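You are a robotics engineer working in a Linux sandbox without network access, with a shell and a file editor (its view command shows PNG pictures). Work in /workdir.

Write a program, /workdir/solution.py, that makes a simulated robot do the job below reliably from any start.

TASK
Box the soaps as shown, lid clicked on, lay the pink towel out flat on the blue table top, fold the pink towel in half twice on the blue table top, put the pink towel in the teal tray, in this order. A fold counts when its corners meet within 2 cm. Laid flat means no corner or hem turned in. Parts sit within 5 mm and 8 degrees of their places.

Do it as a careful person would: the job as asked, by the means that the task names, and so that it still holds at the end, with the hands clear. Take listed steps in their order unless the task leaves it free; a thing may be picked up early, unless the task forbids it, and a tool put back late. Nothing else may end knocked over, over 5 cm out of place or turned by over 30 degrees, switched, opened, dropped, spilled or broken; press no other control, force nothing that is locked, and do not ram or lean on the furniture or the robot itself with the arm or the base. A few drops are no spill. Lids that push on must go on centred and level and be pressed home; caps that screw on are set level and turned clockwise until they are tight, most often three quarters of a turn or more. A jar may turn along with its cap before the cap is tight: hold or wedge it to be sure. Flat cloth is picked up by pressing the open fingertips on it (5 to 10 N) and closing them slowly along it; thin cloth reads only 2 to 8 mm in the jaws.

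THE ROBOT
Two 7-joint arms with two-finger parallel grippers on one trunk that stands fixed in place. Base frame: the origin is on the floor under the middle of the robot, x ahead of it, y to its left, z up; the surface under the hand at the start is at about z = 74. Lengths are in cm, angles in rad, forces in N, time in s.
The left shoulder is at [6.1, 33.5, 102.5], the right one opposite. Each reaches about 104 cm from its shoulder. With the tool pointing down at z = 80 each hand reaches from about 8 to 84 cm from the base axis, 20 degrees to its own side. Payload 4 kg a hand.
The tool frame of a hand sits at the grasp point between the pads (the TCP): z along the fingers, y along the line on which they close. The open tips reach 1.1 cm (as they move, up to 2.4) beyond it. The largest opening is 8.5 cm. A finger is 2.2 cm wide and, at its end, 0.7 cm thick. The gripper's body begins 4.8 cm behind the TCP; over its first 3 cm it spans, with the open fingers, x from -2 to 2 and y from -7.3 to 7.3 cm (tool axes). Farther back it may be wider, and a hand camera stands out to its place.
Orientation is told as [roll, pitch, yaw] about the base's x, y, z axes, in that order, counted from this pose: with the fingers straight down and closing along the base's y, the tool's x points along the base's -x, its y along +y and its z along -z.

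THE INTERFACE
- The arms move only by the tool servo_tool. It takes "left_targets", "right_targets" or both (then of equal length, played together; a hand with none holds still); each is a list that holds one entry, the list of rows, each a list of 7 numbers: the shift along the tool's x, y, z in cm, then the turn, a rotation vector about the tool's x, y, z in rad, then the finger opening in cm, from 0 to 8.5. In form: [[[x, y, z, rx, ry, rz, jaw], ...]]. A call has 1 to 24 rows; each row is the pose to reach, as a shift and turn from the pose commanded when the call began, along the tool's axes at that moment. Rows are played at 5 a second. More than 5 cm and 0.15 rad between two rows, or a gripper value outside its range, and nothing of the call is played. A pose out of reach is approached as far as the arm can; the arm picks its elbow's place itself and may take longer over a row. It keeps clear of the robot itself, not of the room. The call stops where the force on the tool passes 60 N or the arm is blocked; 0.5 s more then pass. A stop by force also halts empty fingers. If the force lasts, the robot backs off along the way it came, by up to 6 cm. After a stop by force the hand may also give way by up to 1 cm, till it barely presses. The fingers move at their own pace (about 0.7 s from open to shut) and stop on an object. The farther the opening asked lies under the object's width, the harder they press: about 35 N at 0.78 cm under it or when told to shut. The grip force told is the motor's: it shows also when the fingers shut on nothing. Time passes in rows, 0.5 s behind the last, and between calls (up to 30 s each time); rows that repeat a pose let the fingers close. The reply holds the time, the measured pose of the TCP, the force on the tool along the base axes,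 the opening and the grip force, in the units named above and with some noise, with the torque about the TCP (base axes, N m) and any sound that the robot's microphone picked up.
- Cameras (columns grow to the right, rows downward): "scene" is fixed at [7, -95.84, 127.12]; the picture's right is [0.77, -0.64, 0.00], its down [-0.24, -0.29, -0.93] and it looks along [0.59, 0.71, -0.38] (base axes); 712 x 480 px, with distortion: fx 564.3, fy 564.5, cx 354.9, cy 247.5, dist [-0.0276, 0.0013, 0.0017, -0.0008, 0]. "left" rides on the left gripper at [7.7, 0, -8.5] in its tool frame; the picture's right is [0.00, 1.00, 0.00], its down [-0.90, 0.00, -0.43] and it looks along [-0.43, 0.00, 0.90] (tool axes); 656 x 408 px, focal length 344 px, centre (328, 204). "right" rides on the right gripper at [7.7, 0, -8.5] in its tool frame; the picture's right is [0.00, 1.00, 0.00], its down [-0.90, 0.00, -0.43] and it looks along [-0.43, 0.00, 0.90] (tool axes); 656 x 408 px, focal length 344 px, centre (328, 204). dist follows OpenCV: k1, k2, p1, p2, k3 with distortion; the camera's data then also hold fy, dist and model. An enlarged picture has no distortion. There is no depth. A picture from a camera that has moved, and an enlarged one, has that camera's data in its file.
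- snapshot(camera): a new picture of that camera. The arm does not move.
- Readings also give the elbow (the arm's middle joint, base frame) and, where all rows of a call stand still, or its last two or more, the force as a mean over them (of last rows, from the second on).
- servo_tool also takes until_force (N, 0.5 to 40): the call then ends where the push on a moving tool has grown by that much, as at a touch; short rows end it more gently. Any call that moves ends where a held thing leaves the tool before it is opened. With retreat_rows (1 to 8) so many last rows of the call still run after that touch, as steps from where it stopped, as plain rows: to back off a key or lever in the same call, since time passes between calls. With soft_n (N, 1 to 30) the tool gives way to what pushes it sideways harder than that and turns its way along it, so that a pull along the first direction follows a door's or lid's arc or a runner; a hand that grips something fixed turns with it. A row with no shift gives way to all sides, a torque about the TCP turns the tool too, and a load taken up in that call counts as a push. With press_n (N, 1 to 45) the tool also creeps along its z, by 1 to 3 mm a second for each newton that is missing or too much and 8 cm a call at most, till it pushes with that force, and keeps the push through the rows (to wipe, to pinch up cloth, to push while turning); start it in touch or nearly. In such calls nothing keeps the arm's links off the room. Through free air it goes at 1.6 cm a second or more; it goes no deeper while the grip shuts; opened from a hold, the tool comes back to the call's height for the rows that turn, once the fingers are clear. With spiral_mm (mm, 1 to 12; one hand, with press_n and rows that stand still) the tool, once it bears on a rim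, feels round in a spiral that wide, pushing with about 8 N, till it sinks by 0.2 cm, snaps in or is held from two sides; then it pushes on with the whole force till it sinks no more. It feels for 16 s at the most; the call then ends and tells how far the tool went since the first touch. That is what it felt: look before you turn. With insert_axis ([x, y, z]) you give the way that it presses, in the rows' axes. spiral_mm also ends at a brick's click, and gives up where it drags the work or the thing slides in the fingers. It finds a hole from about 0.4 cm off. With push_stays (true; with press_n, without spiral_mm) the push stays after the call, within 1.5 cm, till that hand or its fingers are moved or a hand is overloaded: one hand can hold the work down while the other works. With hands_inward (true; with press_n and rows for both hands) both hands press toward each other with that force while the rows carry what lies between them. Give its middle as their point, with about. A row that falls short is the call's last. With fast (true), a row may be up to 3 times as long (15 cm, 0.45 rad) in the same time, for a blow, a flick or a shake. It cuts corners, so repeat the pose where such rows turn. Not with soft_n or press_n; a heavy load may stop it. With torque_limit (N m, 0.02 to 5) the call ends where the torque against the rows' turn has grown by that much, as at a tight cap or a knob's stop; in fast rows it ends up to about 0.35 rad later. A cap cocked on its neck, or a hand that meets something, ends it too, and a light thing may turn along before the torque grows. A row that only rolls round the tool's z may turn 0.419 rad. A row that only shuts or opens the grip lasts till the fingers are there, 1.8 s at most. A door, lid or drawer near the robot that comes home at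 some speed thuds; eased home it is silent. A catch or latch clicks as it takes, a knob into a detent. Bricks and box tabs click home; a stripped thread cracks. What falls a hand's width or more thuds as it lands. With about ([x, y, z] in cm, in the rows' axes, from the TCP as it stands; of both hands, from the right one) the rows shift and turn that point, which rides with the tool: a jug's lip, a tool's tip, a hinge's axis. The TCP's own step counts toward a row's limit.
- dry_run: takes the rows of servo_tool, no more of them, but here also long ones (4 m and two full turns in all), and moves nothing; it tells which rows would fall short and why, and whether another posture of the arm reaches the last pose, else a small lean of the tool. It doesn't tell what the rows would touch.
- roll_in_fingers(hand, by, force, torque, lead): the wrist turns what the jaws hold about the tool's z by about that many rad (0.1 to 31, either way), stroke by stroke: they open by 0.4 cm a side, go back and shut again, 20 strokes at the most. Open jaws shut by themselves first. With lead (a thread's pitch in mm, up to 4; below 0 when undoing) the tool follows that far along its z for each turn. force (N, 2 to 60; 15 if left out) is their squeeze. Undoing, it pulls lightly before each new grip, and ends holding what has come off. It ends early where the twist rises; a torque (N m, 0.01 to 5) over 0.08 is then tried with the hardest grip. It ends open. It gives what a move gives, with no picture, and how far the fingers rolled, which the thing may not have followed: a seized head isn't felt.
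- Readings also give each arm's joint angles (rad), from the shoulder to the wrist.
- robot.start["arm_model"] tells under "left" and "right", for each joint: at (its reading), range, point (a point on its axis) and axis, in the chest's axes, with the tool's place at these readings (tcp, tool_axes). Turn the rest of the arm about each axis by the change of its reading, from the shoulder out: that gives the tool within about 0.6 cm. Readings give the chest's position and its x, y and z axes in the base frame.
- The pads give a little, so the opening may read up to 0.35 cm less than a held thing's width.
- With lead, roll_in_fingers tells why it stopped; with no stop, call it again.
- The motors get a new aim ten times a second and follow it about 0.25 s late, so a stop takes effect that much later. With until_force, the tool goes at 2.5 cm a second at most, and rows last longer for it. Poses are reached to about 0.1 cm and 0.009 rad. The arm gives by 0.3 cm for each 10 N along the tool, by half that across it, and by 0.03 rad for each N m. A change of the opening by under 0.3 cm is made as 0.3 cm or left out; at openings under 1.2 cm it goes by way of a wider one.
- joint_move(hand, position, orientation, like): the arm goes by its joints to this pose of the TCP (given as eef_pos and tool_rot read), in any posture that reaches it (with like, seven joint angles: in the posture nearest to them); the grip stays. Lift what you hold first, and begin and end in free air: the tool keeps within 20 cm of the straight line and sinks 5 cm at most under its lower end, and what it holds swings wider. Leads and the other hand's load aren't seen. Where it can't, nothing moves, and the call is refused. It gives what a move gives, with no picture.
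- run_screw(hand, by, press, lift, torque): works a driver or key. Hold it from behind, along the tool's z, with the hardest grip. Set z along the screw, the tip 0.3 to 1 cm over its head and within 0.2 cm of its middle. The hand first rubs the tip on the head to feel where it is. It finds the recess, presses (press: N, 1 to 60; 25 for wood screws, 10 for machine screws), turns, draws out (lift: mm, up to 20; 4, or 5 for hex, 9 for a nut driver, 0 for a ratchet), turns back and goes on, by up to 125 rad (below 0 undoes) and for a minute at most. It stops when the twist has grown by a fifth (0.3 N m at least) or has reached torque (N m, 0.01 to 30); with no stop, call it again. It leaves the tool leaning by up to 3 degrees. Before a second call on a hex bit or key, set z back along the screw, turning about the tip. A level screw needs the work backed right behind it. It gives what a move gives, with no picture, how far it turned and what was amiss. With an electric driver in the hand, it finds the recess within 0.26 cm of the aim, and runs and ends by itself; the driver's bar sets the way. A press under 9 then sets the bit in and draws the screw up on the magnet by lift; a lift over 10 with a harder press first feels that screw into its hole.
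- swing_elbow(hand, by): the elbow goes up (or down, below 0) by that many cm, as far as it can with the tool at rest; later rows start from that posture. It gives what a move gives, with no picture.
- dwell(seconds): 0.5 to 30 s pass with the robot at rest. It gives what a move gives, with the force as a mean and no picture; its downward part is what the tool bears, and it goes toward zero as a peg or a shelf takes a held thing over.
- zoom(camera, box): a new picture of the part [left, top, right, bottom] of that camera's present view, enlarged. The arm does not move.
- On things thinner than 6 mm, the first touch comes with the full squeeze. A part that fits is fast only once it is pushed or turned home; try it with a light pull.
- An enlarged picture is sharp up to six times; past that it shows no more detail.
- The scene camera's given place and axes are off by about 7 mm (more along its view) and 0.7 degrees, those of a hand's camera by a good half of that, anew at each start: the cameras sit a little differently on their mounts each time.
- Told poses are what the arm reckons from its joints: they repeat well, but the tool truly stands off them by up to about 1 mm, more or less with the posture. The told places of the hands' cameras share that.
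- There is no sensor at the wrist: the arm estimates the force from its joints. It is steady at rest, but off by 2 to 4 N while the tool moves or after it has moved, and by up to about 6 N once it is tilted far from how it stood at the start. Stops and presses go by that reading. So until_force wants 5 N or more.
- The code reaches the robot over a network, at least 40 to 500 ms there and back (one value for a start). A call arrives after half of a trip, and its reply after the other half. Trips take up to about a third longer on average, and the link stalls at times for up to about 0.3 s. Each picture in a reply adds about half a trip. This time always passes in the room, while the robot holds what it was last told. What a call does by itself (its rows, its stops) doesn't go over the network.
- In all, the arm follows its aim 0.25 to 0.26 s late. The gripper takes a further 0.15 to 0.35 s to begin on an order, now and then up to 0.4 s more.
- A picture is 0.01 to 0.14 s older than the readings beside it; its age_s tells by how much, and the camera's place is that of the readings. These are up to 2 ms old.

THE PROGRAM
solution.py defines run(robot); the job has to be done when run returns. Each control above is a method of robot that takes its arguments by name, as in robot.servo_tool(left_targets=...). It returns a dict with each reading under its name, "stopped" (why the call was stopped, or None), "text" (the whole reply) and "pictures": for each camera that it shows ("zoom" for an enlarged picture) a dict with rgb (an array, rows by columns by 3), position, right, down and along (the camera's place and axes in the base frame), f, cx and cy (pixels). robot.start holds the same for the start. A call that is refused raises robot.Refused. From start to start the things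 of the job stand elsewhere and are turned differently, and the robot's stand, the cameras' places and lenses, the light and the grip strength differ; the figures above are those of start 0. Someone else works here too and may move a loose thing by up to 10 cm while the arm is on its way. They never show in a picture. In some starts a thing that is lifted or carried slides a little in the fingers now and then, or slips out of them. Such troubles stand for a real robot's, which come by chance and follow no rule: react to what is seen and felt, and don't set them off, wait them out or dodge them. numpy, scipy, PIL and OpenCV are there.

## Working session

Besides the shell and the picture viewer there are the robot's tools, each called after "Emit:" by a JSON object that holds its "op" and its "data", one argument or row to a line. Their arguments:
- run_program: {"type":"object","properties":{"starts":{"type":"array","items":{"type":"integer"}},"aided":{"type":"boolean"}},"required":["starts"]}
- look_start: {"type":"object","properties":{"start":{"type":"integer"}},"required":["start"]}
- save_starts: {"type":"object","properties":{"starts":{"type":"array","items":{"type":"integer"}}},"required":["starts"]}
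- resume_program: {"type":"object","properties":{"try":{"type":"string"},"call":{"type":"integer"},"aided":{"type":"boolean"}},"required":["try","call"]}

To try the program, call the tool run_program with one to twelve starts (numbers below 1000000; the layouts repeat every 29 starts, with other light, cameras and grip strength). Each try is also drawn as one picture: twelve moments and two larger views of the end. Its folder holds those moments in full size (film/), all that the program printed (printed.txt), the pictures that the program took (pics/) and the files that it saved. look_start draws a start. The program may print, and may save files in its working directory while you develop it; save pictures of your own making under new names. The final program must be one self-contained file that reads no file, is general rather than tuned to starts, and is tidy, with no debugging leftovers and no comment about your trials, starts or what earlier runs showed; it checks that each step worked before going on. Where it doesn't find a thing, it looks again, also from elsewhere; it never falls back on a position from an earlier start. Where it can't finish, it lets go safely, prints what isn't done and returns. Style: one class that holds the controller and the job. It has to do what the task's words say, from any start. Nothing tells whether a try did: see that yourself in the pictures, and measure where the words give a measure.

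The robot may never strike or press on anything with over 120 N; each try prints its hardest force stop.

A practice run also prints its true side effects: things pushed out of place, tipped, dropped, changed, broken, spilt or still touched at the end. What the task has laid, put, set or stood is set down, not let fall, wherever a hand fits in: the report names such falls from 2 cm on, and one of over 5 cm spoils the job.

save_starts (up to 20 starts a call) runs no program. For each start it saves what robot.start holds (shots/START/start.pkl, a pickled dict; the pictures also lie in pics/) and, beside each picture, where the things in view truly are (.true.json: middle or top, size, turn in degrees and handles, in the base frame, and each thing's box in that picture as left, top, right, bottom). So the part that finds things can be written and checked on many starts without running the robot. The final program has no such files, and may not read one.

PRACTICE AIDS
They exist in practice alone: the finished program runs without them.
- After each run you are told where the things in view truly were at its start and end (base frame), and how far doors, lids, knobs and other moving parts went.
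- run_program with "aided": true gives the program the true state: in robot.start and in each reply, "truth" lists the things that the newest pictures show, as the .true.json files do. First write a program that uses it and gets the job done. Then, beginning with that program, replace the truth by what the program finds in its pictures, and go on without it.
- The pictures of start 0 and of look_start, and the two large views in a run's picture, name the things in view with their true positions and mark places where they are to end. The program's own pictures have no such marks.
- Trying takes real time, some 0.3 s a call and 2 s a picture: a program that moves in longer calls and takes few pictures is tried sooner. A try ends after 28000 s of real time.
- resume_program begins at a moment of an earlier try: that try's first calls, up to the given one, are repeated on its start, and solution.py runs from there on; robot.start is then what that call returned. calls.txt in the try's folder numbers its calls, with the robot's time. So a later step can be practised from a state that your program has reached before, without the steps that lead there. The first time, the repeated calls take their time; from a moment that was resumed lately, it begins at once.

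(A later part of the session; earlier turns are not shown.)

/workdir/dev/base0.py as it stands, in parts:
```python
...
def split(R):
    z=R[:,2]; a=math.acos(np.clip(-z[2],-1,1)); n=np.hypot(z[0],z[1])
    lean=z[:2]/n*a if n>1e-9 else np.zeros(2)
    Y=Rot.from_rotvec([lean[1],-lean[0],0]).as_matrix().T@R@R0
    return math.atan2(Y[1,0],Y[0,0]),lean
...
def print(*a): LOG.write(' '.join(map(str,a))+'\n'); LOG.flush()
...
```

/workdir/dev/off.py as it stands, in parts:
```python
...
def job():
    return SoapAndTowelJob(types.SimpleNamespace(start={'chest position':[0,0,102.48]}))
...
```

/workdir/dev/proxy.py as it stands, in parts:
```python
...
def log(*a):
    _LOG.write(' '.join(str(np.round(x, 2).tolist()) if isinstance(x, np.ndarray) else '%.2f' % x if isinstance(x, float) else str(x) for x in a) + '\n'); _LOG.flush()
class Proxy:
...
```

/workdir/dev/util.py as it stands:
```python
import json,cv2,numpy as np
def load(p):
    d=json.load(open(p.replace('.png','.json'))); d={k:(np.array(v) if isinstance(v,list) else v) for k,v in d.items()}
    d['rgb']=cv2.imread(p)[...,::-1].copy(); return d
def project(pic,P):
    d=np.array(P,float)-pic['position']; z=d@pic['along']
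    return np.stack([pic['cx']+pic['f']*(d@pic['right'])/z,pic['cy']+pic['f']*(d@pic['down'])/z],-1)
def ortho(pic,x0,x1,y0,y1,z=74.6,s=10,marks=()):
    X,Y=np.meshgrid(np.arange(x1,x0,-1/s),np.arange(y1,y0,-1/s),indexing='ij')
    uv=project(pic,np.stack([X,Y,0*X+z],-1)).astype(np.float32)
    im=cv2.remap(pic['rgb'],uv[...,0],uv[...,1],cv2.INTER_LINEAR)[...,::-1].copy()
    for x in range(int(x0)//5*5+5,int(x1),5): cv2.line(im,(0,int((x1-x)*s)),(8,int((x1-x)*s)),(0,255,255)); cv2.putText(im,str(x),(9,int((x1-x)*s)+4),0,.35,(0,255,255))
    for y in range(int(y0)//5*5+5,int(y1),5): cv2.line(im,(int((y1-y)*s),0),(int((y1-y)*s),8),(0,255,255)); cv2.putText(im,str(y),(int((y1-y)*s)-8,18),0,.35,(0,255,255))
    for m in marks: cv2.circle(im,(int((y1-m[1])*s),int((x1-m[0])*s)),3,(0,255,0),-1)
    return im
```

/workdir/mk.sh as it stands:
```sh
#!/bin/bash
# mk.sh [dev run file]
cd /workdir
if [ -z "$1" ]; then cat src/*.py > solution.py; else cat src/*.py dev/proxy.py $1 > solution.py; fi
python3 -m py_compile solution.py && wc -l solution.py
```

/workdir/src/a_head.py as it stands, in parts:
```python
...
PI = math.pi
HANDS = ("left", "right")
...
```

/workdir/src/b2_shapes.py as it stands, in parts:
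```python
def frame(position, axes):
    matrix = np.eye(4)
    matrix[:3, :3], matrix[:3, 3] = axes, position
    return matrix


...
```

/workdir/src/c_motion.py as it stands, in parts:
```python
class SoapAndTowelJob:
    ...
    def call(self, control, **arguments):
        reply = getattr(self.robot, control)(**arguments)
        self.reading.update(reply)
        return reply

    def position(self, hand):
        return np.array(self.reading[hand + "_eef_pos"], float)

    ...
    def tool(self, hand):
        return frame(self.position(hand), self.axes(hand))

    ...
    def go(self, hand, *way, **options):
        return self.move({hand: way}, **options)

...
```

```bash
cd /workdir; cat src/f_soap.py; cat dev/proxy.py dev/run_soap.py dev/off.py
```

```text
    # ------------------------------------------------------------------ handling parts

    def grasp_yaw(self, part, point, jaw):
        """Of the two ways round to hold a part there, the one that is clear and easy for the wrist."""
        easy = self.easy_yaw("left", point)
        first = nearest(yaw_of(part.frame) + GRIPS.get(part.kind, GRIPS["lid"]).yaw, easy, PI)
        yaws = [yaw for yaw in (first, first - PI, first + PI) if abs(yaw - easy) < 2.5]
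        return max(yaws, key=lambda yaw: min(1.0, self.hand_room(point, yaw, UPRIGHT, jaw, besides=[part], cloth=False)))

    def grasp(self, part):
        """The pose in which to take the part, and how much room the hand has there."""
        grip = GRIPS.get(part.kind, GRIPS["lid"])
        middle = carry(part.frame, [0, 0, grip.tips])
        point = middle + [0, 0, tip_length(grip.tight + 0.8)]
        yaw = self.grasp_yaw(part, point, grip.wide)
        for jaw in (grip.wide, grip.wide - 0.6, grip.wide - 1.2):
            room = self.hand_room(point, yaw, UPRIGHT, jaw, besides=[part, self.dish if self.is_in_dish(part) else None])
            if room > 0.5:
                break
        return Record(point=point, yaw=yaw, jaw=jaw,
                      possible=room > 0.1 and self.reaches("left", [*point[:2], HOVER]))

    def is_in_dish(self, part):
        return (abs(carry(np.linalg.inv(self.dish.frame), part.frame[:3, 3])[:2]) < (8, 4)).all()

    def refit(self, view, thing):
        """Puts the thing where this view shows it, at or near its last place; tells whether it is there."""
        before = thing.frame
        slacks = [ON_TABLE] if thing.kind in ("dish", "tray", "box") else [ON_TABLE, ASKEW]
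        for searching in (False, True):
            others = [other for other in self.loose if other is not thing and other.kind == thing.kind]
            starts = [found.frame for found in self.spot([view], thing.kind, 2, before[:3, 3])] if searching else [before]
            for start in sorted(starts, key=lambda start: np.linalg.norm((start - before)[:2, 3])):
                if searching and any(np.linalg.norm((start - other.frame)[:2, 3]) < 2 for other in others):
                    continue
                thing.frame = start
                for slack in slacks:
                    self.fit([view], [thing], slack, (16, 8, 4, 2))
                    if thing.match > 0.7 and thing.visible > 0.35:
                        return True
        thing.frame = before
        return False

    def hover(self, part):
        """Looks at the part from close above till it is where the hand is; tells whether it was found."""
        for _ in range(4):
            grasp = self.grasp(part)
            point = [*grasp.point[:2], HOVER]
            self.rise("left", HOVER)
            if self.reaches("left", point) and self.hand_room(point, grasp.yaw, UPRIGHT, OPEN, cloth=False) > 0.3:
                self.travel("left", point, grasp.yaw, jaw=OPEN)
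                self.view = self.look("left")
            else:
                self.view = self.overlook("left", point, 107, 0.55)
            if not self.refit(self.view, part):
                self.view = self.overlook("left", point)
                if not self.refit(self.view, part):
                    return False
            elif np.linalg.norm(part.frame[:2, 3] - point[:2]) < 1.5:
                return True
        return False

    def fetch_near(self, part):
        """Finds the part and, where the hand cannot get round it, first slides it to where it can."""
        for _ in range(3):
            if not self.hover(part):
                return False
            if self.grasp(part).possible:
                return True
            self.slide(part)
        return False

    def footprint(self, part, place):
        size = KINDS[part.kind].size
        x, y = np.meshgrid(np.linspace(-0.5, 0.5, 9) * size[0], np.linspace(-0.5, 0.5, 3) * size[1])
        return carry(place, np.stack([x.ravel(), y.ravel(), np.full(x.size, 0.5)], axis=1))

    def free_at(self, part, place):
        """The room round a part that lay there, the table's edges counted."""
        points = self.footprint(part, place)
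        return min(self.room(points, [part]).min(), points[:, 0].min() - self.table.near,
                   self.table.left - points[:, 1].max())

    def slide(self, part):
        """Draws a part to the nearest free place within reach, with the shut fingertips on its top."""
        start, goals = part.frame, []
        cramped = min(self.free_at(part, start), 1.0) - 0.3
        for angle in np.arange(0, 2 * PI, PI / 12):
            for distance in np.arange(1.5, 30, 1.5):
                place = frame([*heading(angle) * distance, 0], np.eye(3)) @ start
                if self.free_at(part, place) < cramped:
                    break
                part.frame = place
                if self.free_at(part, place) > 2.0 and self.reaches("left", place[:3, 3] + [2, 0, 10]) \
                        and self.grasp(part).possible:
                    goals.append([*heading(angle) * distance, 0])
                    break
        part.frame = start
        if not goals:
            raise RuntimeError(f"the {part.kind} cannot be got at")
        shift = np.array(min(goals, key=np.linalg.norm))
        top = carry(start, [2.0, 0, 0.5] if part.kind == "grid" else [0, 0, KINDS[part.kind].size[2]])
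        lean = self.lean_to_reach("left", top + [0, 0, 7])
        point = top - tip_length(0) * tool_axes(0, lean)[:, 2]
        easy = self.easy_yaw("left", point)
        yaw = max(easy + np.array([0, 0.5, -0.5, 1, -1, 1.57, -1.57, 2.1, -2.1]), key=lambda yaw: min(
            [2.0] + [self.hand_room(point + share * shift, yaw, lean, 0, besides=[part], cloth=False)
                     for share in (0, 0.5, 1)]))
        above = point + [0, 0, 4]
        self.travel("left", above + [0, 0, 3], yaw, self.lean_to_reach("left", above + [0, 0, 3]), 0)
        self.go("left", dict(at=point + [0, 0, 1.5], lean=lean))
        self.go("left", dict(at=point - [0, 0, 2.2 if part.kind == "dish" else 0.8]), pace=0.4, until_force=5)
        self.go("left", dict(by=shift), pace=0.8, press_n=6)
        self.go("left", dict(by=[0, 0, 5]))
        part.frame = frame(shift, np.eye(3)) @ start

    def pick(self, part):
        """Takes the part up and tells whether it is held."""
        if not self.fetch_near(part):
            return False
        grasp = self.grasp(part)
        self.go("left", dict(at=[*grasp.point[:2], max(grasp.point[2] + 3.5, TABLE + 7)], yaw=grasp.yaw, lean=UPRIGHT,
                             jaw=grasp.jaw), rows=3, rest=2)
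        self.go("left", dict(at=grasp.point), pace=0.5, until_force=9)
        if self.position("left")[2] > grasp.point[2] + 0.5:
            self.rise("left", HOVER)
            return False
        self.go("left", dict(jaw=GRIPS[part.kind].tight), rows=4, rest=3)
        self.grip = np.linalg.inv(self.tool("left")) @ part.frame
        self.grip[1, 3] = 0
        self.grip[:3, :3] = Rotation.align_vectors(
            [[0, 1, 0], [0, 0, 1]], [np.round(self.grip[1, :3]), self.grip[2, :3]], [np.inf, 1])[0].as_matrix()
        self.held = part
        return self.shift_held(frame([0, 0, self.carry_height(part) - part.frame[2, 3]], np.eye(3))
                               @ self.tool("left") @ self.grip, pace=1.5)

    def carry_height(self, part):
        return TABLE + (1.2 if part.kind == "box" else CARRY + 0.4 * (part.kind == "lid"))

    def shift_held(self, place, far=False, **options):
        """Moves the held part to this frame, or that frame turned half round; tells whether it got there."""
        point = place[:3, 3]
        wanted = self.grasp_yaw(Record(kind=self.held.kind, frame=place), point + [0, 0, 3], self.jaw["left"]) \
            if far else self.pose("left")[3]
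        tools = [place @ nudge([0, 0, 0, 0, 0, half]) @ np.linalg.inv(self.grip) for half in (0, PI)]
        tool = min(tools, key=lambda tool: abs(nearest(yaw_and_lean(tool[:3, :3])[0] - wanted, 0)))
        yaw, lean = yaw_and_lean(tool[:3, :3])
        if far:
            arrived = self.travel("left", tool[:3, 3], yaw, lean, besides=[self.held, self.dish], pace=2.5, **options)
        else:
            arrived = self.go("left", dict(at=tool[:3, 3], yaw=yaw, lean=lean), **options)
        self.held.frame = self.tool("left") @ self.grip
        return arrived

    def bring_over(self, place):
        """Carries the held part to this frame, low, but over whatever lies on the way."""
        part = self.held
        passed = np.linspace(part.frame[:3, 3], place[:3, 3], 12)[:, :2]
        reach = np.hypot(*KINDS[part.kind].size[:2]) / 2
        if len(self.cloth) and np.linalg.norm(passed[2:-2, None] - self.cloth, axis=2).min() < reach - 3.5:
            over = frame([0, 0, TABLE + 7 - place[2, 3]], np.eye(3))
            return self.shift_held(over @ part.frame) and self.shift_held(over @ place, far=True) \
                and self.shift_held(place)
        return self.shift_held(place, far=True)

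    def inspect_held(self):
        """Sees how the part now sits in the fingers. Gives the view without it, or None where it is gone."""
        part, view = self.held, self.look("left")
        part.frame = self.tool("left") @ self.grip
        slack = [0.1, 0.7, 0.7, 0.15, 0.01, 0.01] if part.kind == "grid" else [0.7, 0.05, 0.7, 0.01, 0.15, 0.01]
        self.fit([view], [part], np.array(slack), (30, 15, 7, 3, 2))
        grip = np.linalg.inv(self.tool("left")) @ part.frame
        if part.match < 0.55 or abs(grip[2, 3] - self.grip[2, 3]) > 2 or self.width("left") < GRIPS[part.kind].tight + 0.3 - (part.kind == "grid"):
            return None
        self.grip = grip
        for piece in KINDS[part.kind].pieces:
            self.hide(view, carry(part.frame, piece), 0.15)
        return view

    def let_go(self):
        """Opens the fingers where they are and draws them up."""
        part, self.held = self.held, None
        part.frame = self.tool("left") @ self.grip
        self.go("left", dict(jaw=GRIPS[part.kind].loose), rows=3, rest=2)
        self.go("left", dict(by=[0, 0, 2.5]), dict(at=[*self.position("left")[:2], max(HOVER, self.position("left")[2] + 3)]), pace=1.5)

    def lower_held(self, place):
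        """Lowers the held part to this frame till it touches; gives how far above it that was."""
        self.shift_held(frame([0, 0, self.held.frame[2, 3] - place[2, 3]], np.eye(3)) @ place, rows=2, rest=1)
        self.shift_held(place, pace=0.4, until_force=7)
        return self.held.frame[2, 3] - place[2, 3]

    def put_aside(self):
        """Sets the held part down on the nearest free spot."""
        part = self.held
        places = [lying(part.frame[:2, 3] + heading(angle) * distance, yaw_of(part.frame))
                  for distance in range(0, 30, 3) for angle in np.arange(0, 2 * PI, PI / 6)]
        free = (place for place in places if self.free_at(part, place) > 3 and self.reaches("left", place[:3, 3] + [0, 0, 10]))
        place = next(free, places[0])
        self.shift_held(frame([0, 0, max(part.frame[2, 3] - TABLE, CARRY)], np.eye(3)) @ place, pace=2)
        self.lower_held(place @ nudge([0, 0, -0.3, 0, 0, 0]))
        self.let_go()

    # ------------------------------------------------------------------ the soap box

    def box_soaps(self):
        for name, seat in [("grid", GRID_SEAT)] + [("soap", seat) for seat in SOAP_SEATS] + [("lid", LID_SEAT)]:
            self.install(name, seat)
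            self.seated.append((name, seat))

    def install(self, name, seat):
        for attempt in range(6):
            parts = [part for part in self.loose if part.kind == name]
            if not parts or not self.fetch_dish(first=not self.seated or attempt > 0):
                self.look_round()
                continue
            part = min(parts, key=lambda part: np.linalg.norm((part.frame - self.dish.frame)[:2, 3]))
            if self.pick(part) and self.insert(seat):
                self.let_go()
                if self.close_lid(part) if name == "lid" else self.sits(part, seat):
                    self.loose = [other for other in self.loose if other is not part]
                    return
            else:
                if self.held is not None:
                    self.put_aside() if self.inspect_held() else self.let_go()
                self.look_round()
        raise RuntimeError(f"the {name} does not sit in its place")

    def fetch_dish(self, first):
        """Sees to it that the dish is known closely and stands where the hand can work over it."""
        return not first and self.grasp(self.dish).possible or self.keeping_ends(self.fetch_near, self.dish)

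    def keeping_ends(self, find, *arguments):
        """Runs a search for the dish so that its ends keep their names."""
        before = yaw_of(self.dish.frame)
        found = find(*arguments)
        self.dish.frame = lying(self.dish.frame[:2, 3], nearest(yaw_of(self.dish.frame), before, PI))
        return found

    def insert(self, seat):
        """Carries the held part to the dish and lowers it into its seat; tells whether it went in."""
        part = self.held
        short = {"grid": -0.1, "soap": 0.1, "lid": -0.1}[part.kind]
        for _ in range(4):
            before = self.dish.frame
            place = before @ nudge([*seat, 0, 0, 0])
            height = self.carry_height(part) - place[2, 3]
            # A lid would hide the dish, so it is first held beside it.
            sides = [place @ nudge([0, side * (part.kind == "lid"), height, 0, 0, 0]) for side in (9.5, -9.5)]
            self.bring_over(max(sides, key=lambda side: (
                self.reaches("left", side[:3, 3] + [0, 0, 4]), min(self.free_at(part, side), 3),
                -np.linalg.norm((side - part.frame)[:2, 3]))))
            view = self.inspect_held()
            if view is None or not self.keeping_ends(self.follow_dish, view) or not self.grasp(self.dish).possible:
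                return False
            change = np.linalg.inv(before) @ self.dish.frame
            if np.linalg.norm(change[:2, 3]) > 1 or abs(yaw_of(change)) > 0.12:
                continue
            if np.linalg.norm(change[:2, 3]) < 0.2 and abs(yaw_of(change)) < 0.02:
                self.dish.frame = before
            place = self.dish.frame @ nudge([*seat, 0, 0, 0])
            # The fingertips are to stay just over the dish's rim where they are wider than its opening.
            tips = carry(np.linalg.inv(self.grip), [0, 0, tip_length(self.width("left"))])[2]
            rest = max(short, 2.35 - seat[2] - tips) if part.kind == "soap" else short
            if self.lower_held(place @ nudge([0, 0, rest, 0, 0, 0])) < (0.8 if part.kind == "lid" else 0.45):
                return part.kind != "lid" or self.press_held()
            self.shift_held(place @ nudge([0, 0, height, 0, 0, 0]), pace=1.5)
        return False

    def follow_dish(self, view):
        """Finds the dish from the loaded hand, if need be by looking round low over the table."""
        if self.refit(view, self.dish):
            return True
        start, views = self.held.frame, [view]
        for step in ([7, 7], [7, -7], [-7, -7], [-7, 7]):
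            place = frame([*step, 0], np.eye(3)) @ start
            if self.reaches("left", place[:3, 3] + [0, 0, 4]) and self.free_at(self.held, place) > 0:
                self.shift_held(place, pace=2.5)
                views.append(self.inspect_held())
                if views[-1] is None:
                    return False
                for found in self.spot(views, "dish", 1, self.dish.frame[:3, 3]):
                    self.dish.frame = found.frame
                    return True
        return False

    def press_held(self):
        self.sounds = ""
        self.go("left", {}, rows=8, press_n=20)
        return True

    def sits(self, part, seat):
        """Looks whether the part lies level in its seat."""
        self.go("left", dict(at=[*self.dish.frame[:2, 3], HOVER], jaw=OPEN, lean=UPRIGHT), rest=1)
        view = self.look("left")
        if not self.keeping_ends(self.refit, view, self.dish) and not self.keeping_ends(self.hover, self.dish):
            return False
        place = self.dish.frame @ nudge([*seat, 0, 0, 0])
        part.frame = place
        self.fit([view], [part], ASKEW / 3, (12, 6, 3, 2))
        off = np.linalg.inv(place) @ part.frame
        return part.match > 0.5 and (abs(off[:3, 3]) < (0.55, 0.55, 0.6)).all() and off[2, 2] > 0.985

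    def close_lid(self, lid):
        """Presses the lid home with the fingertips till it has clicked."""
        for along, force in ((0, 28), (4.5, 28), (-4.5, 28), (0, 40)):
            if "snap" in self.sounds or "click" in self.sounds:
                self.dish = Record(kind="box", frame=self.dish.frame)
                return True
            top = carry(self.dish.frame, [along, 0, 4.0 + tip_length(0)])
            self.go("left", dict(at=top + [0, 0, 3], jaw=0), rows=4, rest=2)
            self.go("left", dict(at=top), pace=0.4, until_force=6)
            self.go("left", {}, rows=8, press_n=force)
            self.go("left", dict(by=[0, 0, 3]))
        return False


# ---- dev proxy
import os as _os, pickle as _pk, time as _time
_LOG = open('log.txt', 'w')
def log(*a):
    _LOG.write(' '.join(str(np.round(x, 2).tolist()) if isinstance(x, np.ndarray) else '%.2f' % x if isinstance(x, float) else str(x) for x in a) + '\n'); _LOG.flush()
class Proxy:
    def __init__(s, robot):
        s.r = robot; s.start = robot.start; s.Refused = robot.Refused; s.T = {}; s.shots = []; s.n = 0; s.R = {}; s.t = 0; s.see(robot.start)
    def see(s, r):
        seen = {}; s.R.update({k: v for k, v in r.items() if k not in ('pictures', 'truth', 'text', 'arm_model')})
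        for t in r.get('truth', []): seen.setdefault(t['name'], []).append(t)
        s.T.update(seen); s.t = r.get('t', s.t)
        if r.get('pictures'):
            s.shots.append(dict(n=s.n, truth=r.get('truth'), cams=list(r['pictures']), reading=dict(s.R)))
            _pk.dump(s.shots, open('shots.pkl', 'wb'))
        x = {k[:44]: str(v)[:150] for k, v in r.items() if not any(w in k for w in ('eef_pos', 'tool_rot', '_force', '_torque', 'width', 'joint angles', 'elbow', 'chest', 'truth', 'pictures', 'text', 'mean force', 'arm_model', 'so far', 'allow a turn', 'taken')) and k != 't' and v is not None and 'as much as was asked' not in str(v)}
        if x: log('   ! #%d' % s.n, x)
        return r
    def __getattr__(s, name):
        def f(**kw):
            s.n += 1
            return s.see(getattr(s.r, name)(**kw))
        return f
def _fmt(a):
    if isinstance(a, Record) and hasattr(a, 'frame'):
        f = a.frame; return '%s(%.2f,%.2f,%.2f y%.1f t%.0f m%.2f v%.2f)' % (a.kind, *f[:3, 3], math.degrees(yaw_of(f)), math.degrees(math.acos(min(1, f[2, 2]))), getattr(a, 'match', 0), getattr(a, 'visible', 0))
    if isinstance(a, Record): return 'view' if hasattr(a, 'masks') else '{' + ' '.join('%s=%s' % (k, _fmt(v)) for k, v in vars(a).items()) + '}'
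    if isinstance(a, np.ndarray): return '' if a.shape == (4, 4) else str(np.round(a, 1).tolist()) if a.size < 13 else 'arr'
    if isinstance(a, (list, tuple)): return '[' + ','.join(_fmt(x) for x in a[:6]) + ']'
    if isinstance(a, dict): return '{' + ' '.join('%s:%s' % (k, _fmt(v)) for k, v in a.items()) + '}'
    return '%.2f' % a if isinstance(a, float) else '' if callable(a) else str(a)
def trace(j, P, names, after=None):
    depth = [0]
    def wrap(n):
        f = getattr(j, n)
        def g(*a, **k):
            depth[0] += 1
            try: r = f(*a, **k)
            finally: depth[0] -= 1
            log('%s#%d %.0fs %s %s -> %s' % (' ' * depth[0], P.n, P.t, n, ' '.join(map(_fmt, a)), _fmt(r)), after(n) or '' if after else '')
            return r
        setattr(j, n, g)
    for n in names:
        if hasattr(j, n): wrap(n)
def true_parts(P):
    return ' '.join('%s(%s,%s,%s y%.0f t%s)' % (n.split()[-1], *t['centre'][:2], t['foot_top_z'][0], t['yaw'], t['tilt']) for n in ('soap dish', 'drain grid', 'green soap', 'soap dish lid') for t in P.T.get(n, []))
def true_towel(P):
    t = P.T.get('pink towel')
    if not t: return ''
    t = t[0]; return 'TRUE %s top %s open %s' % (str(t['own_corners']).replace(' ', ''), t['top_z'], t['lies_open'])
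def run(robot):
    import traceback
    t0=_time.time(); P=Proxy(robot); j=SoapAndTowelJob(P)
    def after(n):
        if n in('sits','close_lid'): return '\n      TRUE '+true_parts(P)
        if n=='inspect_held': return _fmt(j.held)+' grip %s w %s'%(np.round(j.grip[:3,3],2),j.width('left'))
        if n in('settle_posture',): return np.round(j.reading['left_joint angles'],1).tolist()+np.round(j.reading['right_joint angles'],1).tolist()
        if n in('press_held','lower_held'): return 'z %.2f F %s'%(j.position('left')[2],j.reading['left_force'])
    trace(j,P,'settle_posture survey install pick slide refit insert inspect_held lower_held sits close_lid look_round put_aside press_held follow_dish'.split(),after)
    try:
        j.survey(); log(j.mount,j.loose and _fmt(j.loose)); j.box_soaps()
        j.stand_by('right'); c=j.cloth.mean(0)
        j.overlook('left',c,98); log(true_towel(P)); j.overlook('left',c,92,0.75)
    except Exception: log(traceback.format_exc())
    log('END',P.t,_time.time()-t0)
import sys,glob,time,pickle,types,os,json; sys.path.insert(0,'/workdir/dev')
import os as _o; _o.path.exists("/workdir/tmp/m.png") and _o.remove("/workdir/tmp/m.png")
from util import load
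_F=[f for f in sorted(glob.glob('/workdir/src/*.py'))]
exec(''.join(open(f).read() for f in _F))
def job():
    return SoapAndTowelJob(types.SimpleNamespace(start={'chest position':[0,0,102.48]}))
def runpics(D):
    S=pickle.load(open(D+'/shots.pkl','rb')); F=sorted(glob.glob(D+'/pics/*.png')); out=[]
    k=0
    for s in S:
        for c in sorted(s['cams']):
            f=F[k]; k+=1
            assert c in f,(c,f)
            out.append(Record(f=f,cam=c,truth=s['truth'],reading=s['reading'],n=s['n']))
    return out
COL={'pink':(180,100,255),'blue':(160,80,30),'teal':(200,200,0),'green':(0,200,0),'yellow':(0,220,255),'white':(255,255,255)}
def labels(v):
    im=np.zeros(v.rgb.shape,np.uint8)
    for c,m in v.masks.items(): im[m]=COL[c]
    im[v.hidden]=im[v.hidden]//2+np.array([0,0,80],np.uint8); return im
def bgr(v): return np.clip(v.rgb[...,::-1]*100,0,255).astype(np.uint8).copy()
def mont(ims,cols,scale=1,out='/workdir/tmp/m.png'):
    h=max(i.shape[0] for i in ims); w=max(i.shape[1] for i in ims)
    ims=[cv2.copyMakeBorder(i,0,h-i.shape[0],0,w-i.shape[1],0) for i in ims]
    while len(ims)%cols: ims.append(ims[0]*0)
    m=np.vstack([np.hstack(ims[i:i+cols]) for i in range(0,len(ims),cols)])
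    cv2.imwrite(out,cv2.resize(m,None,fx=scale,fy=scale,interpolation=cv2.INTER_AREA))
def dev(j,p):
    j.reading.update(p.reading); pic=load(p.f)
    if p.cam+'_eef_pos' not in p.reading:
        A=np.array([pic[k] for k in('right','down','along')]).T@np.array([[0,1,0],[-.904,0,-.427],[-.427,0,.904]])
        j.reading.update({p.cam+'_eef_pos':pic['position']-A@[7.7,0,-8.5],p.cam+'_tool_rot':Rotation.from_matrix(A@POINTING_DOWN).as_euler('xyz'),p.cam+'_gripper_width':8.5})
    return j.develop(p.cam,pic)
NAME={'soap dish':'dish','soap dish lid':'lid','drain grid':'grid','green soap':'soap','teal tray':'tray'}
def truths(P):
    T={}
    for p in P:
        for t in p.truth or []:
            if t['name'] in NAME: T[(NAME[t['name']],tuple(t['centre']))]=t
    return [Record(kind=k,frame=lying(c,math.radians(t['yaw'])),true=np.array([c[0],c[1],math.radians(t['yaw'])])) for (k,c),t in T.items()]
def err(t): return np.round([*(t.frame[:2,3]-t.true[:2]),math.degrees(nearest(yaw_of(t.frame)-t.true[2],0,PI))],2).tolist()
def draw(j,v,things,im=None,s=1):
    im=bgr(v) if im is None else im
    im=cv2.resize(im,None,fx=s,fy=s,interpolation=cv2.INTER_CUBIC)
    for t in things:
        for pc in KINDS[t.kind].pieces:
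            h=cv2.convexHull(((j.project(v,carry(t.frame,pc))+.5)*s-.5).astype(np.float32))
            cv2.polylines(im,[np.clip(h*16,-1e5,1e5).astype(np.int32)],True,(0,0,255),1,cv2.LINE_AA,4)
    c,_=cv2.findContours(cv2.resize(v.hidden,None,fx=s,fy=s),0,1); cv2.drawContours(im,c,-1,(0,255,0),1)
    return im
```

```bash
cd /workdir; cat > dev/run_mount.py <<'EOF'
def run(robot):
    P=Proxy(robot); j=SoapAndTowelJob(P)
    def m(pic):
        T=frame(pic["position"], np.array([pic[k] for k in ("right", "down", "along")]).T)
        M=np.linalg.inv(j.tool('left'))@T
        return np.round(M[:3,3],2).tolist(), np.round(M[:3,2],3).tolist(), np.round(M[:3,0],3).tolist()
    log('start',m(robot.start['pictures']['left']), robot.start['left_eef_pos'], robot.start['pictures']['left']['position'])
    for at,yaw in (((50,29,92),PI),((50,29,92),1.5*PI),((50,29,92),.5*PI),((65,10,90),PI),((45,45,90),PI)):
        j.go('left',dict(at=at,yaw=yaw))
        p=j.call('snapshot',camera='left'); a=m(p['pictures']['left']); p0=j.position('left')
        r=j.call('dwell',seconds=0.5); b=m(p['pictures']['left']); p1=j.position('left')
        p=j.call('snapshot',camera='left'); c=m(p['pictures']['left'])
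        log(at,'%.1f'%yaw,p0,p1,'\n  ',a,'\n  ',b,'\n  ',c, j.reading['left_tool_rot'])
    log(list(p), {k:v for k,v in p['pictures']['left'].items() if k!='rgb'})
EOF
./mk.sh dev/run_mount.py
```

```text
997 solution.py
```

Emit:
{"op": "run_program", "data": {
  "starts": [0]
}}

```text
start 0: the program ran to its end; ended at 39 s after 22 calls; force stops 0; side effects: none; picture: runs/020_start0/film.png
truly, at the start (base frame, cm): soap dish middle [67.8, 25.9, 75.1], turned -103.0 degrees; drain grid middle [50.3, 19.4, 75.4], turned -13.0 degrees; green soap middle [47.5, 38.4, 75.2], turned 36.0 degrees; green soap middle [67.4, 51.5, 75.2], turned 69.0 degrees; soap dish lid middle [88.0, 28.2, 75.4], turned -82.0 degrees; pink towel middle [65.4, 0.3, 76.0], its own corners [[75.4, 0.8, 74.3], [66.3, -9.4, 74.3], [63.8, -14.6, 76.1], [66.5, 12.7, 75.1]], 32% lying open; blue table top top [74.2, 2.0, 74.0], turned -90.0 degrees; towel tray top [58.8, -32.3, 74.4], turned -78.0 degrees
truly, at the end (base frame, cm): soap dish middle [67.8, 25.9, 75.1], turned -103.0 degrees; drain grid middle [50.3, 19.4, 75.4], turned -13.0 degrees; green soap middle [47.5, 38.4, 75.2], turned 36.0 degrees; green soap middle [67.4, 51.5, 75.2], turned 69.0 degrees; soap dish lid middle [88.0, 28.2, 75.4], turned -82.0 degrees; pink towel middle [65.4, 0.3, 76.0], its own corners [[75.4, 0.8, 74.3], [66.3, -9.4, 74.3], [63.8, -14.6, 76.1], [66.5, 12.7, 75.1]], 32% lying open; blue table top top [74.2, 2.0, 74.0], turned -90.0 degrees; towel tray top [58.8, -32.3, 74.4], turned -78.0 degrees
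```

```bash
cd /workdir; ls runs | tail -3; cat runs/020*/log.txt
```

```text
019_start0
019_start4
020_start0
start ([7.74, -0.04, -8.46], [-0.431, -0.002, 0.903], [-0.0, 1.0, 0.002]) [55.31, 45.34, 99.74] [47.57, 45.3, 108.2]
(50, 29, 92) 3.1 [50.06, 29.02, 91.94] [50.06, 29.01, 91.96] 
   ([7.66, 0.07, -8.47], [-0.43, 0.003, 0.903], [0.002, 1.0, -0.002]) 
   ([7.65, 0.01, -8.46], [-0.429, 0.006, 0.903], [0.009, 1.0, -0.002]) 
   ([7.67, 0.06, -8.46], [-0.429, 0.002, 0.904], [0.0, 1.0, -0.002]) [0.0, -0.002, -3.142]
(50, 29, 92) 4.7 [49.95, 28.96, 92.05] [49.96, 28.96, 92.06] 
   ([7.62, -0.01, -8.47], [-0.431, 0.001, 0.902], [-0.001, 1.0, -0.002]) 
   ([7.62, -0.03, -8.46], [-0.431, 0.002, 0.902], [-0.0, 1.0, -0.002]) 
   ([7.62, -0.03, -8.46], [-0.431, 0.002, 0.902], [-0.001, 1.0, -0.002]) [0.003, 0.0, -1.569]
(50, 29, 92) 1.6 [49.99, 29.01, 92.02] [49.98, 29.01, 92.0] 
   ([7.77, 0.04, -8.41], [-0.428, 0.001, 0.904], [0.002, 1.0, -0.001]) 
   ([7.77, 0.07, -8.43], [-0.428, -0.001, 0.904], [-0.001, 1.0, 0.0]) 
   ([7.77, 0.07, -8.44], [-0.428, -0.001, 0.904], [-0.001, 1.0, 0.0]) [-0.003, 0.0, 1.576]
(65, 10, 90) 3.1 [64.96, 9.9, 90.02] [64.93, 9.92, 90.05] 
   ([7.62, 0.07, -8.46], [-0.429, 0.001, 0.904], [-0.003, 1.0, -0.003]) 
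   ([7.67, 0.08, -8.41], [-0.43, 0.001, 0.903], [0.001, 1.0, -0.001]) 
   ([7.67, 0.08, -8.43], [-0.43, 0.001, 0.903], [0.001, 1.0, -0.001]) [0.0, 0.0, 3.136]
(45, 45, 90) 3.1 [44.87, 44.95, 89.97] [44.88, 44.96, 89.95] 
   ([7.68, 0.1, -8.4], [-0.431, -0.002, 0.903], [-0.001, 1.0, 0.001]) 
   ([7.66, 0.08, -8.42], [-0.43, 0.001, 0.903], [-0.001, 1.0, -0.002]) 
   ([7.66, 0.09, -8.42], [-0.43, 0.001, 0.903], [-0.001, 1.0, -0.002]) [0.002, 0.002, -3.138]
['stopped', 'text', 'taken', 'pictures'] {'position': array([52.52, 44.91, 98.39]), 'right': array([ 0.0029, -1.    ,  0.0035]), 'down': array([-0.9037, -0.0011,  0.4282]), 'along': array([-0.4282, -0.0044, -0.9037]), 'f': 344.0, 'cx': 328.0, 'cy': 204.0, 'age_s': 0.04}
```

```bash
cd /workdir; cat > tmp/t1.py <<'EOF'
exec(open('/workdir/dev/off.py').read())
for s in sorted(glob.glob('shots/*/start.pkl'),key=lambda s:int(s.split('/')[1]))[:16]:
    S=pickle.load(open(s,'rb')); j=job(); j.reading.update(S); o=[]
    for h in HANDS:
        pic=S['pictures'][h]; T=frame(pic["position"], np.array([pic[k] for k in ("right", "down", "along")]).T)
        M=np.linalg.inv(j.tool(h))@T; o+=[np.round(M[:3,3],2).tolist(),np.round(M[:3,2],3).tolist(),pic['f'],pic['rgb'].shape[:2], 'dist' in pic]
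    print(s.split('/')[1],*o)
EOF
python3 tmp/t1.py; cat runs/019_start0/log.txt | cut -c1-220 | head -80
```

```text
0 [7.74, -0.04, -8.46] [-0.431, -0.002, 0.903] 344.0 (408, 656) False [7.58, -0.06, -8.42] [-0.43, -0.001, 0.903] 344.0 (408, 656) False
1 [7.7, -0.13, -8.45] [-0.431, -0.002, 0.902] 344.0 (408, 656) False [7.55, 0.01, -8.41] [-0.431, -0.003, 0.902] 344.0 (408, 656) False
2 [7.73, 0.14, -8.45] [-0.428, -0.003, 0.904] 344.0 (408, 656) False [7.8, -0.1, -8.43] [-0.428, -0.002, 0.903] 344.0 (408, 656) False
3 [7.61, 0.04, -8.47] [-0.431, 0.0, 0.902] 344.0 (408, 656) False [7.75, 0.06, -8.41] [-0.429, 0.0, 0.903] 344.0 (408, 656) False
4 [7.66, 0.11, -8.44] [-0.43, 0.0, 0.903] 344.0 (408, 656) False [7.82, 0.02, -8.44] [-0.428, -0.001, 0.904] 344.0 (408, 656) False
5 [7.58, 0.1, -8.34] [-0.43, 0.001, 0.903] 344.0 (408, 656) False [7.83, 0.02, -8.39] [-0.432, 0.001, 0.902] 344.0 (408, 656) False
6 [7.6, 0.0, -8.45] [-0.43, 0.001, 0.903] 344.0 (408, 656) False [7.65, 0.11, -8.43] [-0.431, 0.001, 0.902] 344.0 (408, 656) False
7 [7.61, -0.1, -8.46] [-0.43, -0.001, 0.903] 344.0 (408, 656) False [7.62, 0.11, -8.38] [-0.43, -0.001, 0.903] 344.0 (408, 656) False
8 [7.8, 0.04, -8.45] [-0.431, -0.0, 0.902] 344.0 (408, 656) False [7.68, -0.14, -8.41] [-0.431, 0.0, 0.902] 344.0 (408, 656) False
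9 [7.66, -0.09, -8.43] [-0.43, 0.001, 0.903] 344.0 (408, 656) False [7.59, 0.05, -8.42] [-0.43, 0.002, 0.903] 344.0 (408, 656) False
10 [7.68, -0.08, -8.46] [-0.43, 0.001, 0.903] 344.0 (408, 656) False [7.56, 0.0, -8.46] [-0.43, 0.001, 0.903] 344.0 (408, 656) False
11 [7.6, -0.02, -8.46] [-0.43, -0.0, 0.903] 344.0 (408, 656) False [7.63, 0.11, -8.44] [-0.43, -0.0, 0.903] 344.0 (408, 656) False
12 [7.68, 0.11, -8.45] [-0.43, -0.0, 0.903] 344.0 (408, 656) False [7.83, -0.01, -8.4] [-0.429, 0.0, 0.903] 344.0 (408, 656) False
13 [7.69, 0.1, -8.47] [-0.431, -0.001, 0.902] 344.0 (408, 656) False [7.8, -0.07, -8.43] [-0.431, -0.002, 0.902] 344.0 (408, 656) False
14 [7.81, -0.02, -8.44] [-0.431, 0.001, 0.902] 344.0 (408, 656) False [7.66, -0.15, -8.4] [-0.431, 0.001, 0.902] 344.0 (408, 656) False
15 [7.55, 0.03, -8.47] [-0.43, 0.001, 0.903] 344.0 (408, 656) False [7.73, 0.13, -8.42] [-0.431, -0.001, 0.902] 344.0 (408, 656) False
 #1 8s settle_posture left [44,26.00,104] -> None [0.2, 0.2, 0.0, 1.6, -0.0, 1.3, -0.2, 0.7, 0.3, -0.1, 1.5, 0.0, 1.4, 2.4]
 #2 16s settle_posture right [44,-26.00,104] -> None [0.2, 0.2, 0.0, 1.6, -0.0, 1.3, -0.2, 0.2, 0.2, 0.0, 1.6, -0.0, 1.3, -0.2]
#15 38s survey  -> None 
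{'left': array([ 0.29477974, -0.03770605, -0.03751664, -0.00260054, -0.00533309,
       -0.00634417]), 'right': array([ 0.24841563, -0.39244035,  0.2427941 ,  0.00391501, -0.00576149,
        0.00237671])} [grid(50.22,19.24,74.00 y167.3 t0 m0.99 v1.00),soap(67.31,51.36,74.00 y68.8 t0 m1.00 v0.25),soap(47.41,38.30,74.00 y35.5 t0 m0.98 v0.81),lid(87.91,28.02,74.00 y97.6 t0 m0.99 v0.33)]
 #17 51s refit view dish(67.76,25.93,74.00 y76.7 t0 m0.94 v1.00) -> True 
  #20 58s refit view grid(50.20,19.29,74.00 y167.5 t0 m0.89 v1.00) -> True 
 #24 69s pick grid(50.19,19.32,77.74 y167.5 t0 m0.89 v1.00) -> True 
  #26 72s inspect_held  -> view grid(67.62,25.72,77.58 y-103.4 t4 m0.82 v0.71) grip [-0.18  0.15  3.65] w 0.28
   #26 72s refit view dish(67.81,25.78,74.00 y76.5 t0 m0.82 v0.46) -> True 
  #26 72s follow_dish view -> True 
  #28 77s lower_held  -> 1.69 z 79.62 F [-1.3, 0.2, 3.9]
  #31 80s inspect_held  -> view grid(67.81,25.93,77.73 y-103.8 t0 m0.78 v0.70) grip [-0.23  0.15  3.57] w 0.28
   #31 80s refit view dish(67.87,25.72,74.00 y76.5 t0 m0.81 v0.47) -> True 
  #31 80s follow_dish view -> True 
  #33 85s lower_held  -> 2.07 z 79.91 F [-0.8, 0.0, 2.4]
  #36 87s inspect_held  -> view grid(67.88,25.64,77.60 y-103.6 t1 m0.76 v0.71) grip [-0.19  0.18  3.66] w 0.28
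   #36 87s refit view dish(67.96,25.68,74.00 y76.4 t0 m0.78 v0.47) -> True 
  #36 87s follow_dish view -> True 
  #38 92s lower_held  -> 0.19 z 78.13 F [-2.2, 0.2, 4.7]
 #38 92s insert [0,0,0.40] -> True 
  #42 98s refit view dish(67.87,25.72,74.00 y76.5 t0 m0.49 v1.00) -> False 
  #44 104s refit view dish(68.04,25.82,74.00 y76.5 t0 m0.98 v1.00) -> True 
 #44 104s sits grid(67.63,25.71,73.88 y78.9 t8 m0.55 v1.00) [0,0,0.40] -> True 
      TRUE dish(68.1,25.8,74.0 y-103 t0) grid(68.1,25.8,74.4 y76 t0) soap(47.5,38.4,74.0 y36 t0) soap(67.4,51.5,74.0 y69 t0) lid(88.0,28.2,74.0 y-82 t0)
#44 104s install grid [0,0,0.40] -> None 
  #46 107s refit view soap(47.51,38.37,74.00 y35.9 t0 m0.99 v1.00) -> True 
 #50 117s pick soap(47.52,38.28,77.74 y35.9 t0 m0.99 v1.00) -> True 
  #52 120s inspect_held  -> view soap(68.77,29.05,77.40 y76.6 t2 m0.96 v0.57) grip [-0.14 -0.02  3.25] w 4.09
   #52 120s refit view dish(68.02,25.84,74.00 y76.4 t0 m0.89 v0.54) -> True 
  #52 120s follow_dish view -> True 
  #54 124s lower_held  -> -0.01 z 78.50 F [-1.1, -0.1, 0.2]
 #54 124s insert [3.30,0,0.90] -> True 
  #58 130s refit view dish(68.04,25.82,74.00 y76.5 t0 m0.95 v1.00) -> True 
 #58 130s sits soap(69.08,29.19,75.07 y76.7 t6 m0.95 v1.00) [3.30,0,0.90] -> True 
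      TRUE dish(68.1,25.8,74.0 y-103 t0) grid(68.1,25.8,74.4 y76 t0) soap(68.9,29.2,74.9 y77 t0) soap(67.4,51.5,74.0 y69 t0) lid(88.0,28.2,74.0 y-82 t0)
#58 130s install soap [3.30,0,0.90] -> None 
  #60 133s refit view soap(67.37,51.50,74.00 y68.9 t0 m1.00 v1.00) -> True 
 #64 144s pick soap(67.36,51.42,77.70 y69.2 t0 m1.00 v1.00) -> True 
  #66 147s inspect_held  -> view soap(67.15,22.55,77.44 y76.2 t3 m0.91 v0.59) grip [-0.31  0.01  3.26] w 4.09
   #66 147s refit view dish(68.06,25.81,74.00 y76.5 t0 m1.00 v0.45) -> True 
  #66 147s follow_dish view -> True 
  #68 151s lower_held  -> -0.03 z 78.48 F [-0.6, -0.3, 0.2]
 #68 151s insert [-3.30,0,0.90] -> True 
  #72 158s refit view dish(68.05,25.82,74.00 y76.4 t0 m0.98 v1.00) -> True 
 #72 158s sits soap(67.31,22.53,74.74 y76.6 t0 m0.87 v1.00) [-3.30,0,0.90] -> True 
      TRUE dish(68.1,25.8,74.0 y-103 t0) grid(68.1,25.8,74.4 y76 t0) soap(68.9,29.2,74.9 y77 t0) soap(67.4,22.7,74.9 y77 t0) lid(88.0,28.2,74.0 y-82 t0)
#72 158s install soap [-3.30,0,0.90] -> None 
  #75 164s refit view lid(87.98,28.01,74.00 y97.7 t0 m1.00 v1.00) -> True 
  #81 180s slide lid(73.13,42.85,74.00 y97.7 t0 m1.00 v1.00) -> None 
  #83 186s refit view lid(72.79,42.92,74.00 y97.5 t0 m0.97 v1.00) -> True 
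 #87 196s pick lid(72.78,42.93,78.11 y97.6 t0 m0.97 v1.00) -> True 
  #89 198s inspect_held  -> view lid(58.79,28.12,78.07 y76.2 t1 m0.99 v0.60) grip [0.03 0.06 2.91] w 5.8
   #89 198s refit view dish(68.14,25.76,74.00 y77.2 t0 m0.92 v0.70) -> True 
  #89 198s follow_dish view -> True 
  #91 204s lower_held  -> 0.27 z 78.28 F [-1.8, -0.2, 5.3]
   ! #92 {'heard': 'snap'}
  #92 206s press_held  -> True z 78.14 F [-5.9, -0.1, 18.6]
 #92 206s insert [0,0,1.20] -> True 
 #94 212s close_lid lid(68.21,25.77,75.23 y76.6 t0 m0.99 v0.60) -> True 
      TRUE dish(68.2,25.8,74.0 y-104 t0) grid(68.2,25.8,74.4 y76 t0) soap(69.0,29.2,74.9 y76 t0) soap(67.5,22.7,74.9 y76 t0) lid(68.2,25.8,75.2 y-103 t0)
#94 212s install lid [0,0,1.20] -> None 
TRUE [[75.4,0.8,74.3],[66.3,-9.4,74.3],[63.8,-14.6,76.1],[66.5,12.7,75.1]] top 80.2 open 0.32
END 222.90 269.12
```

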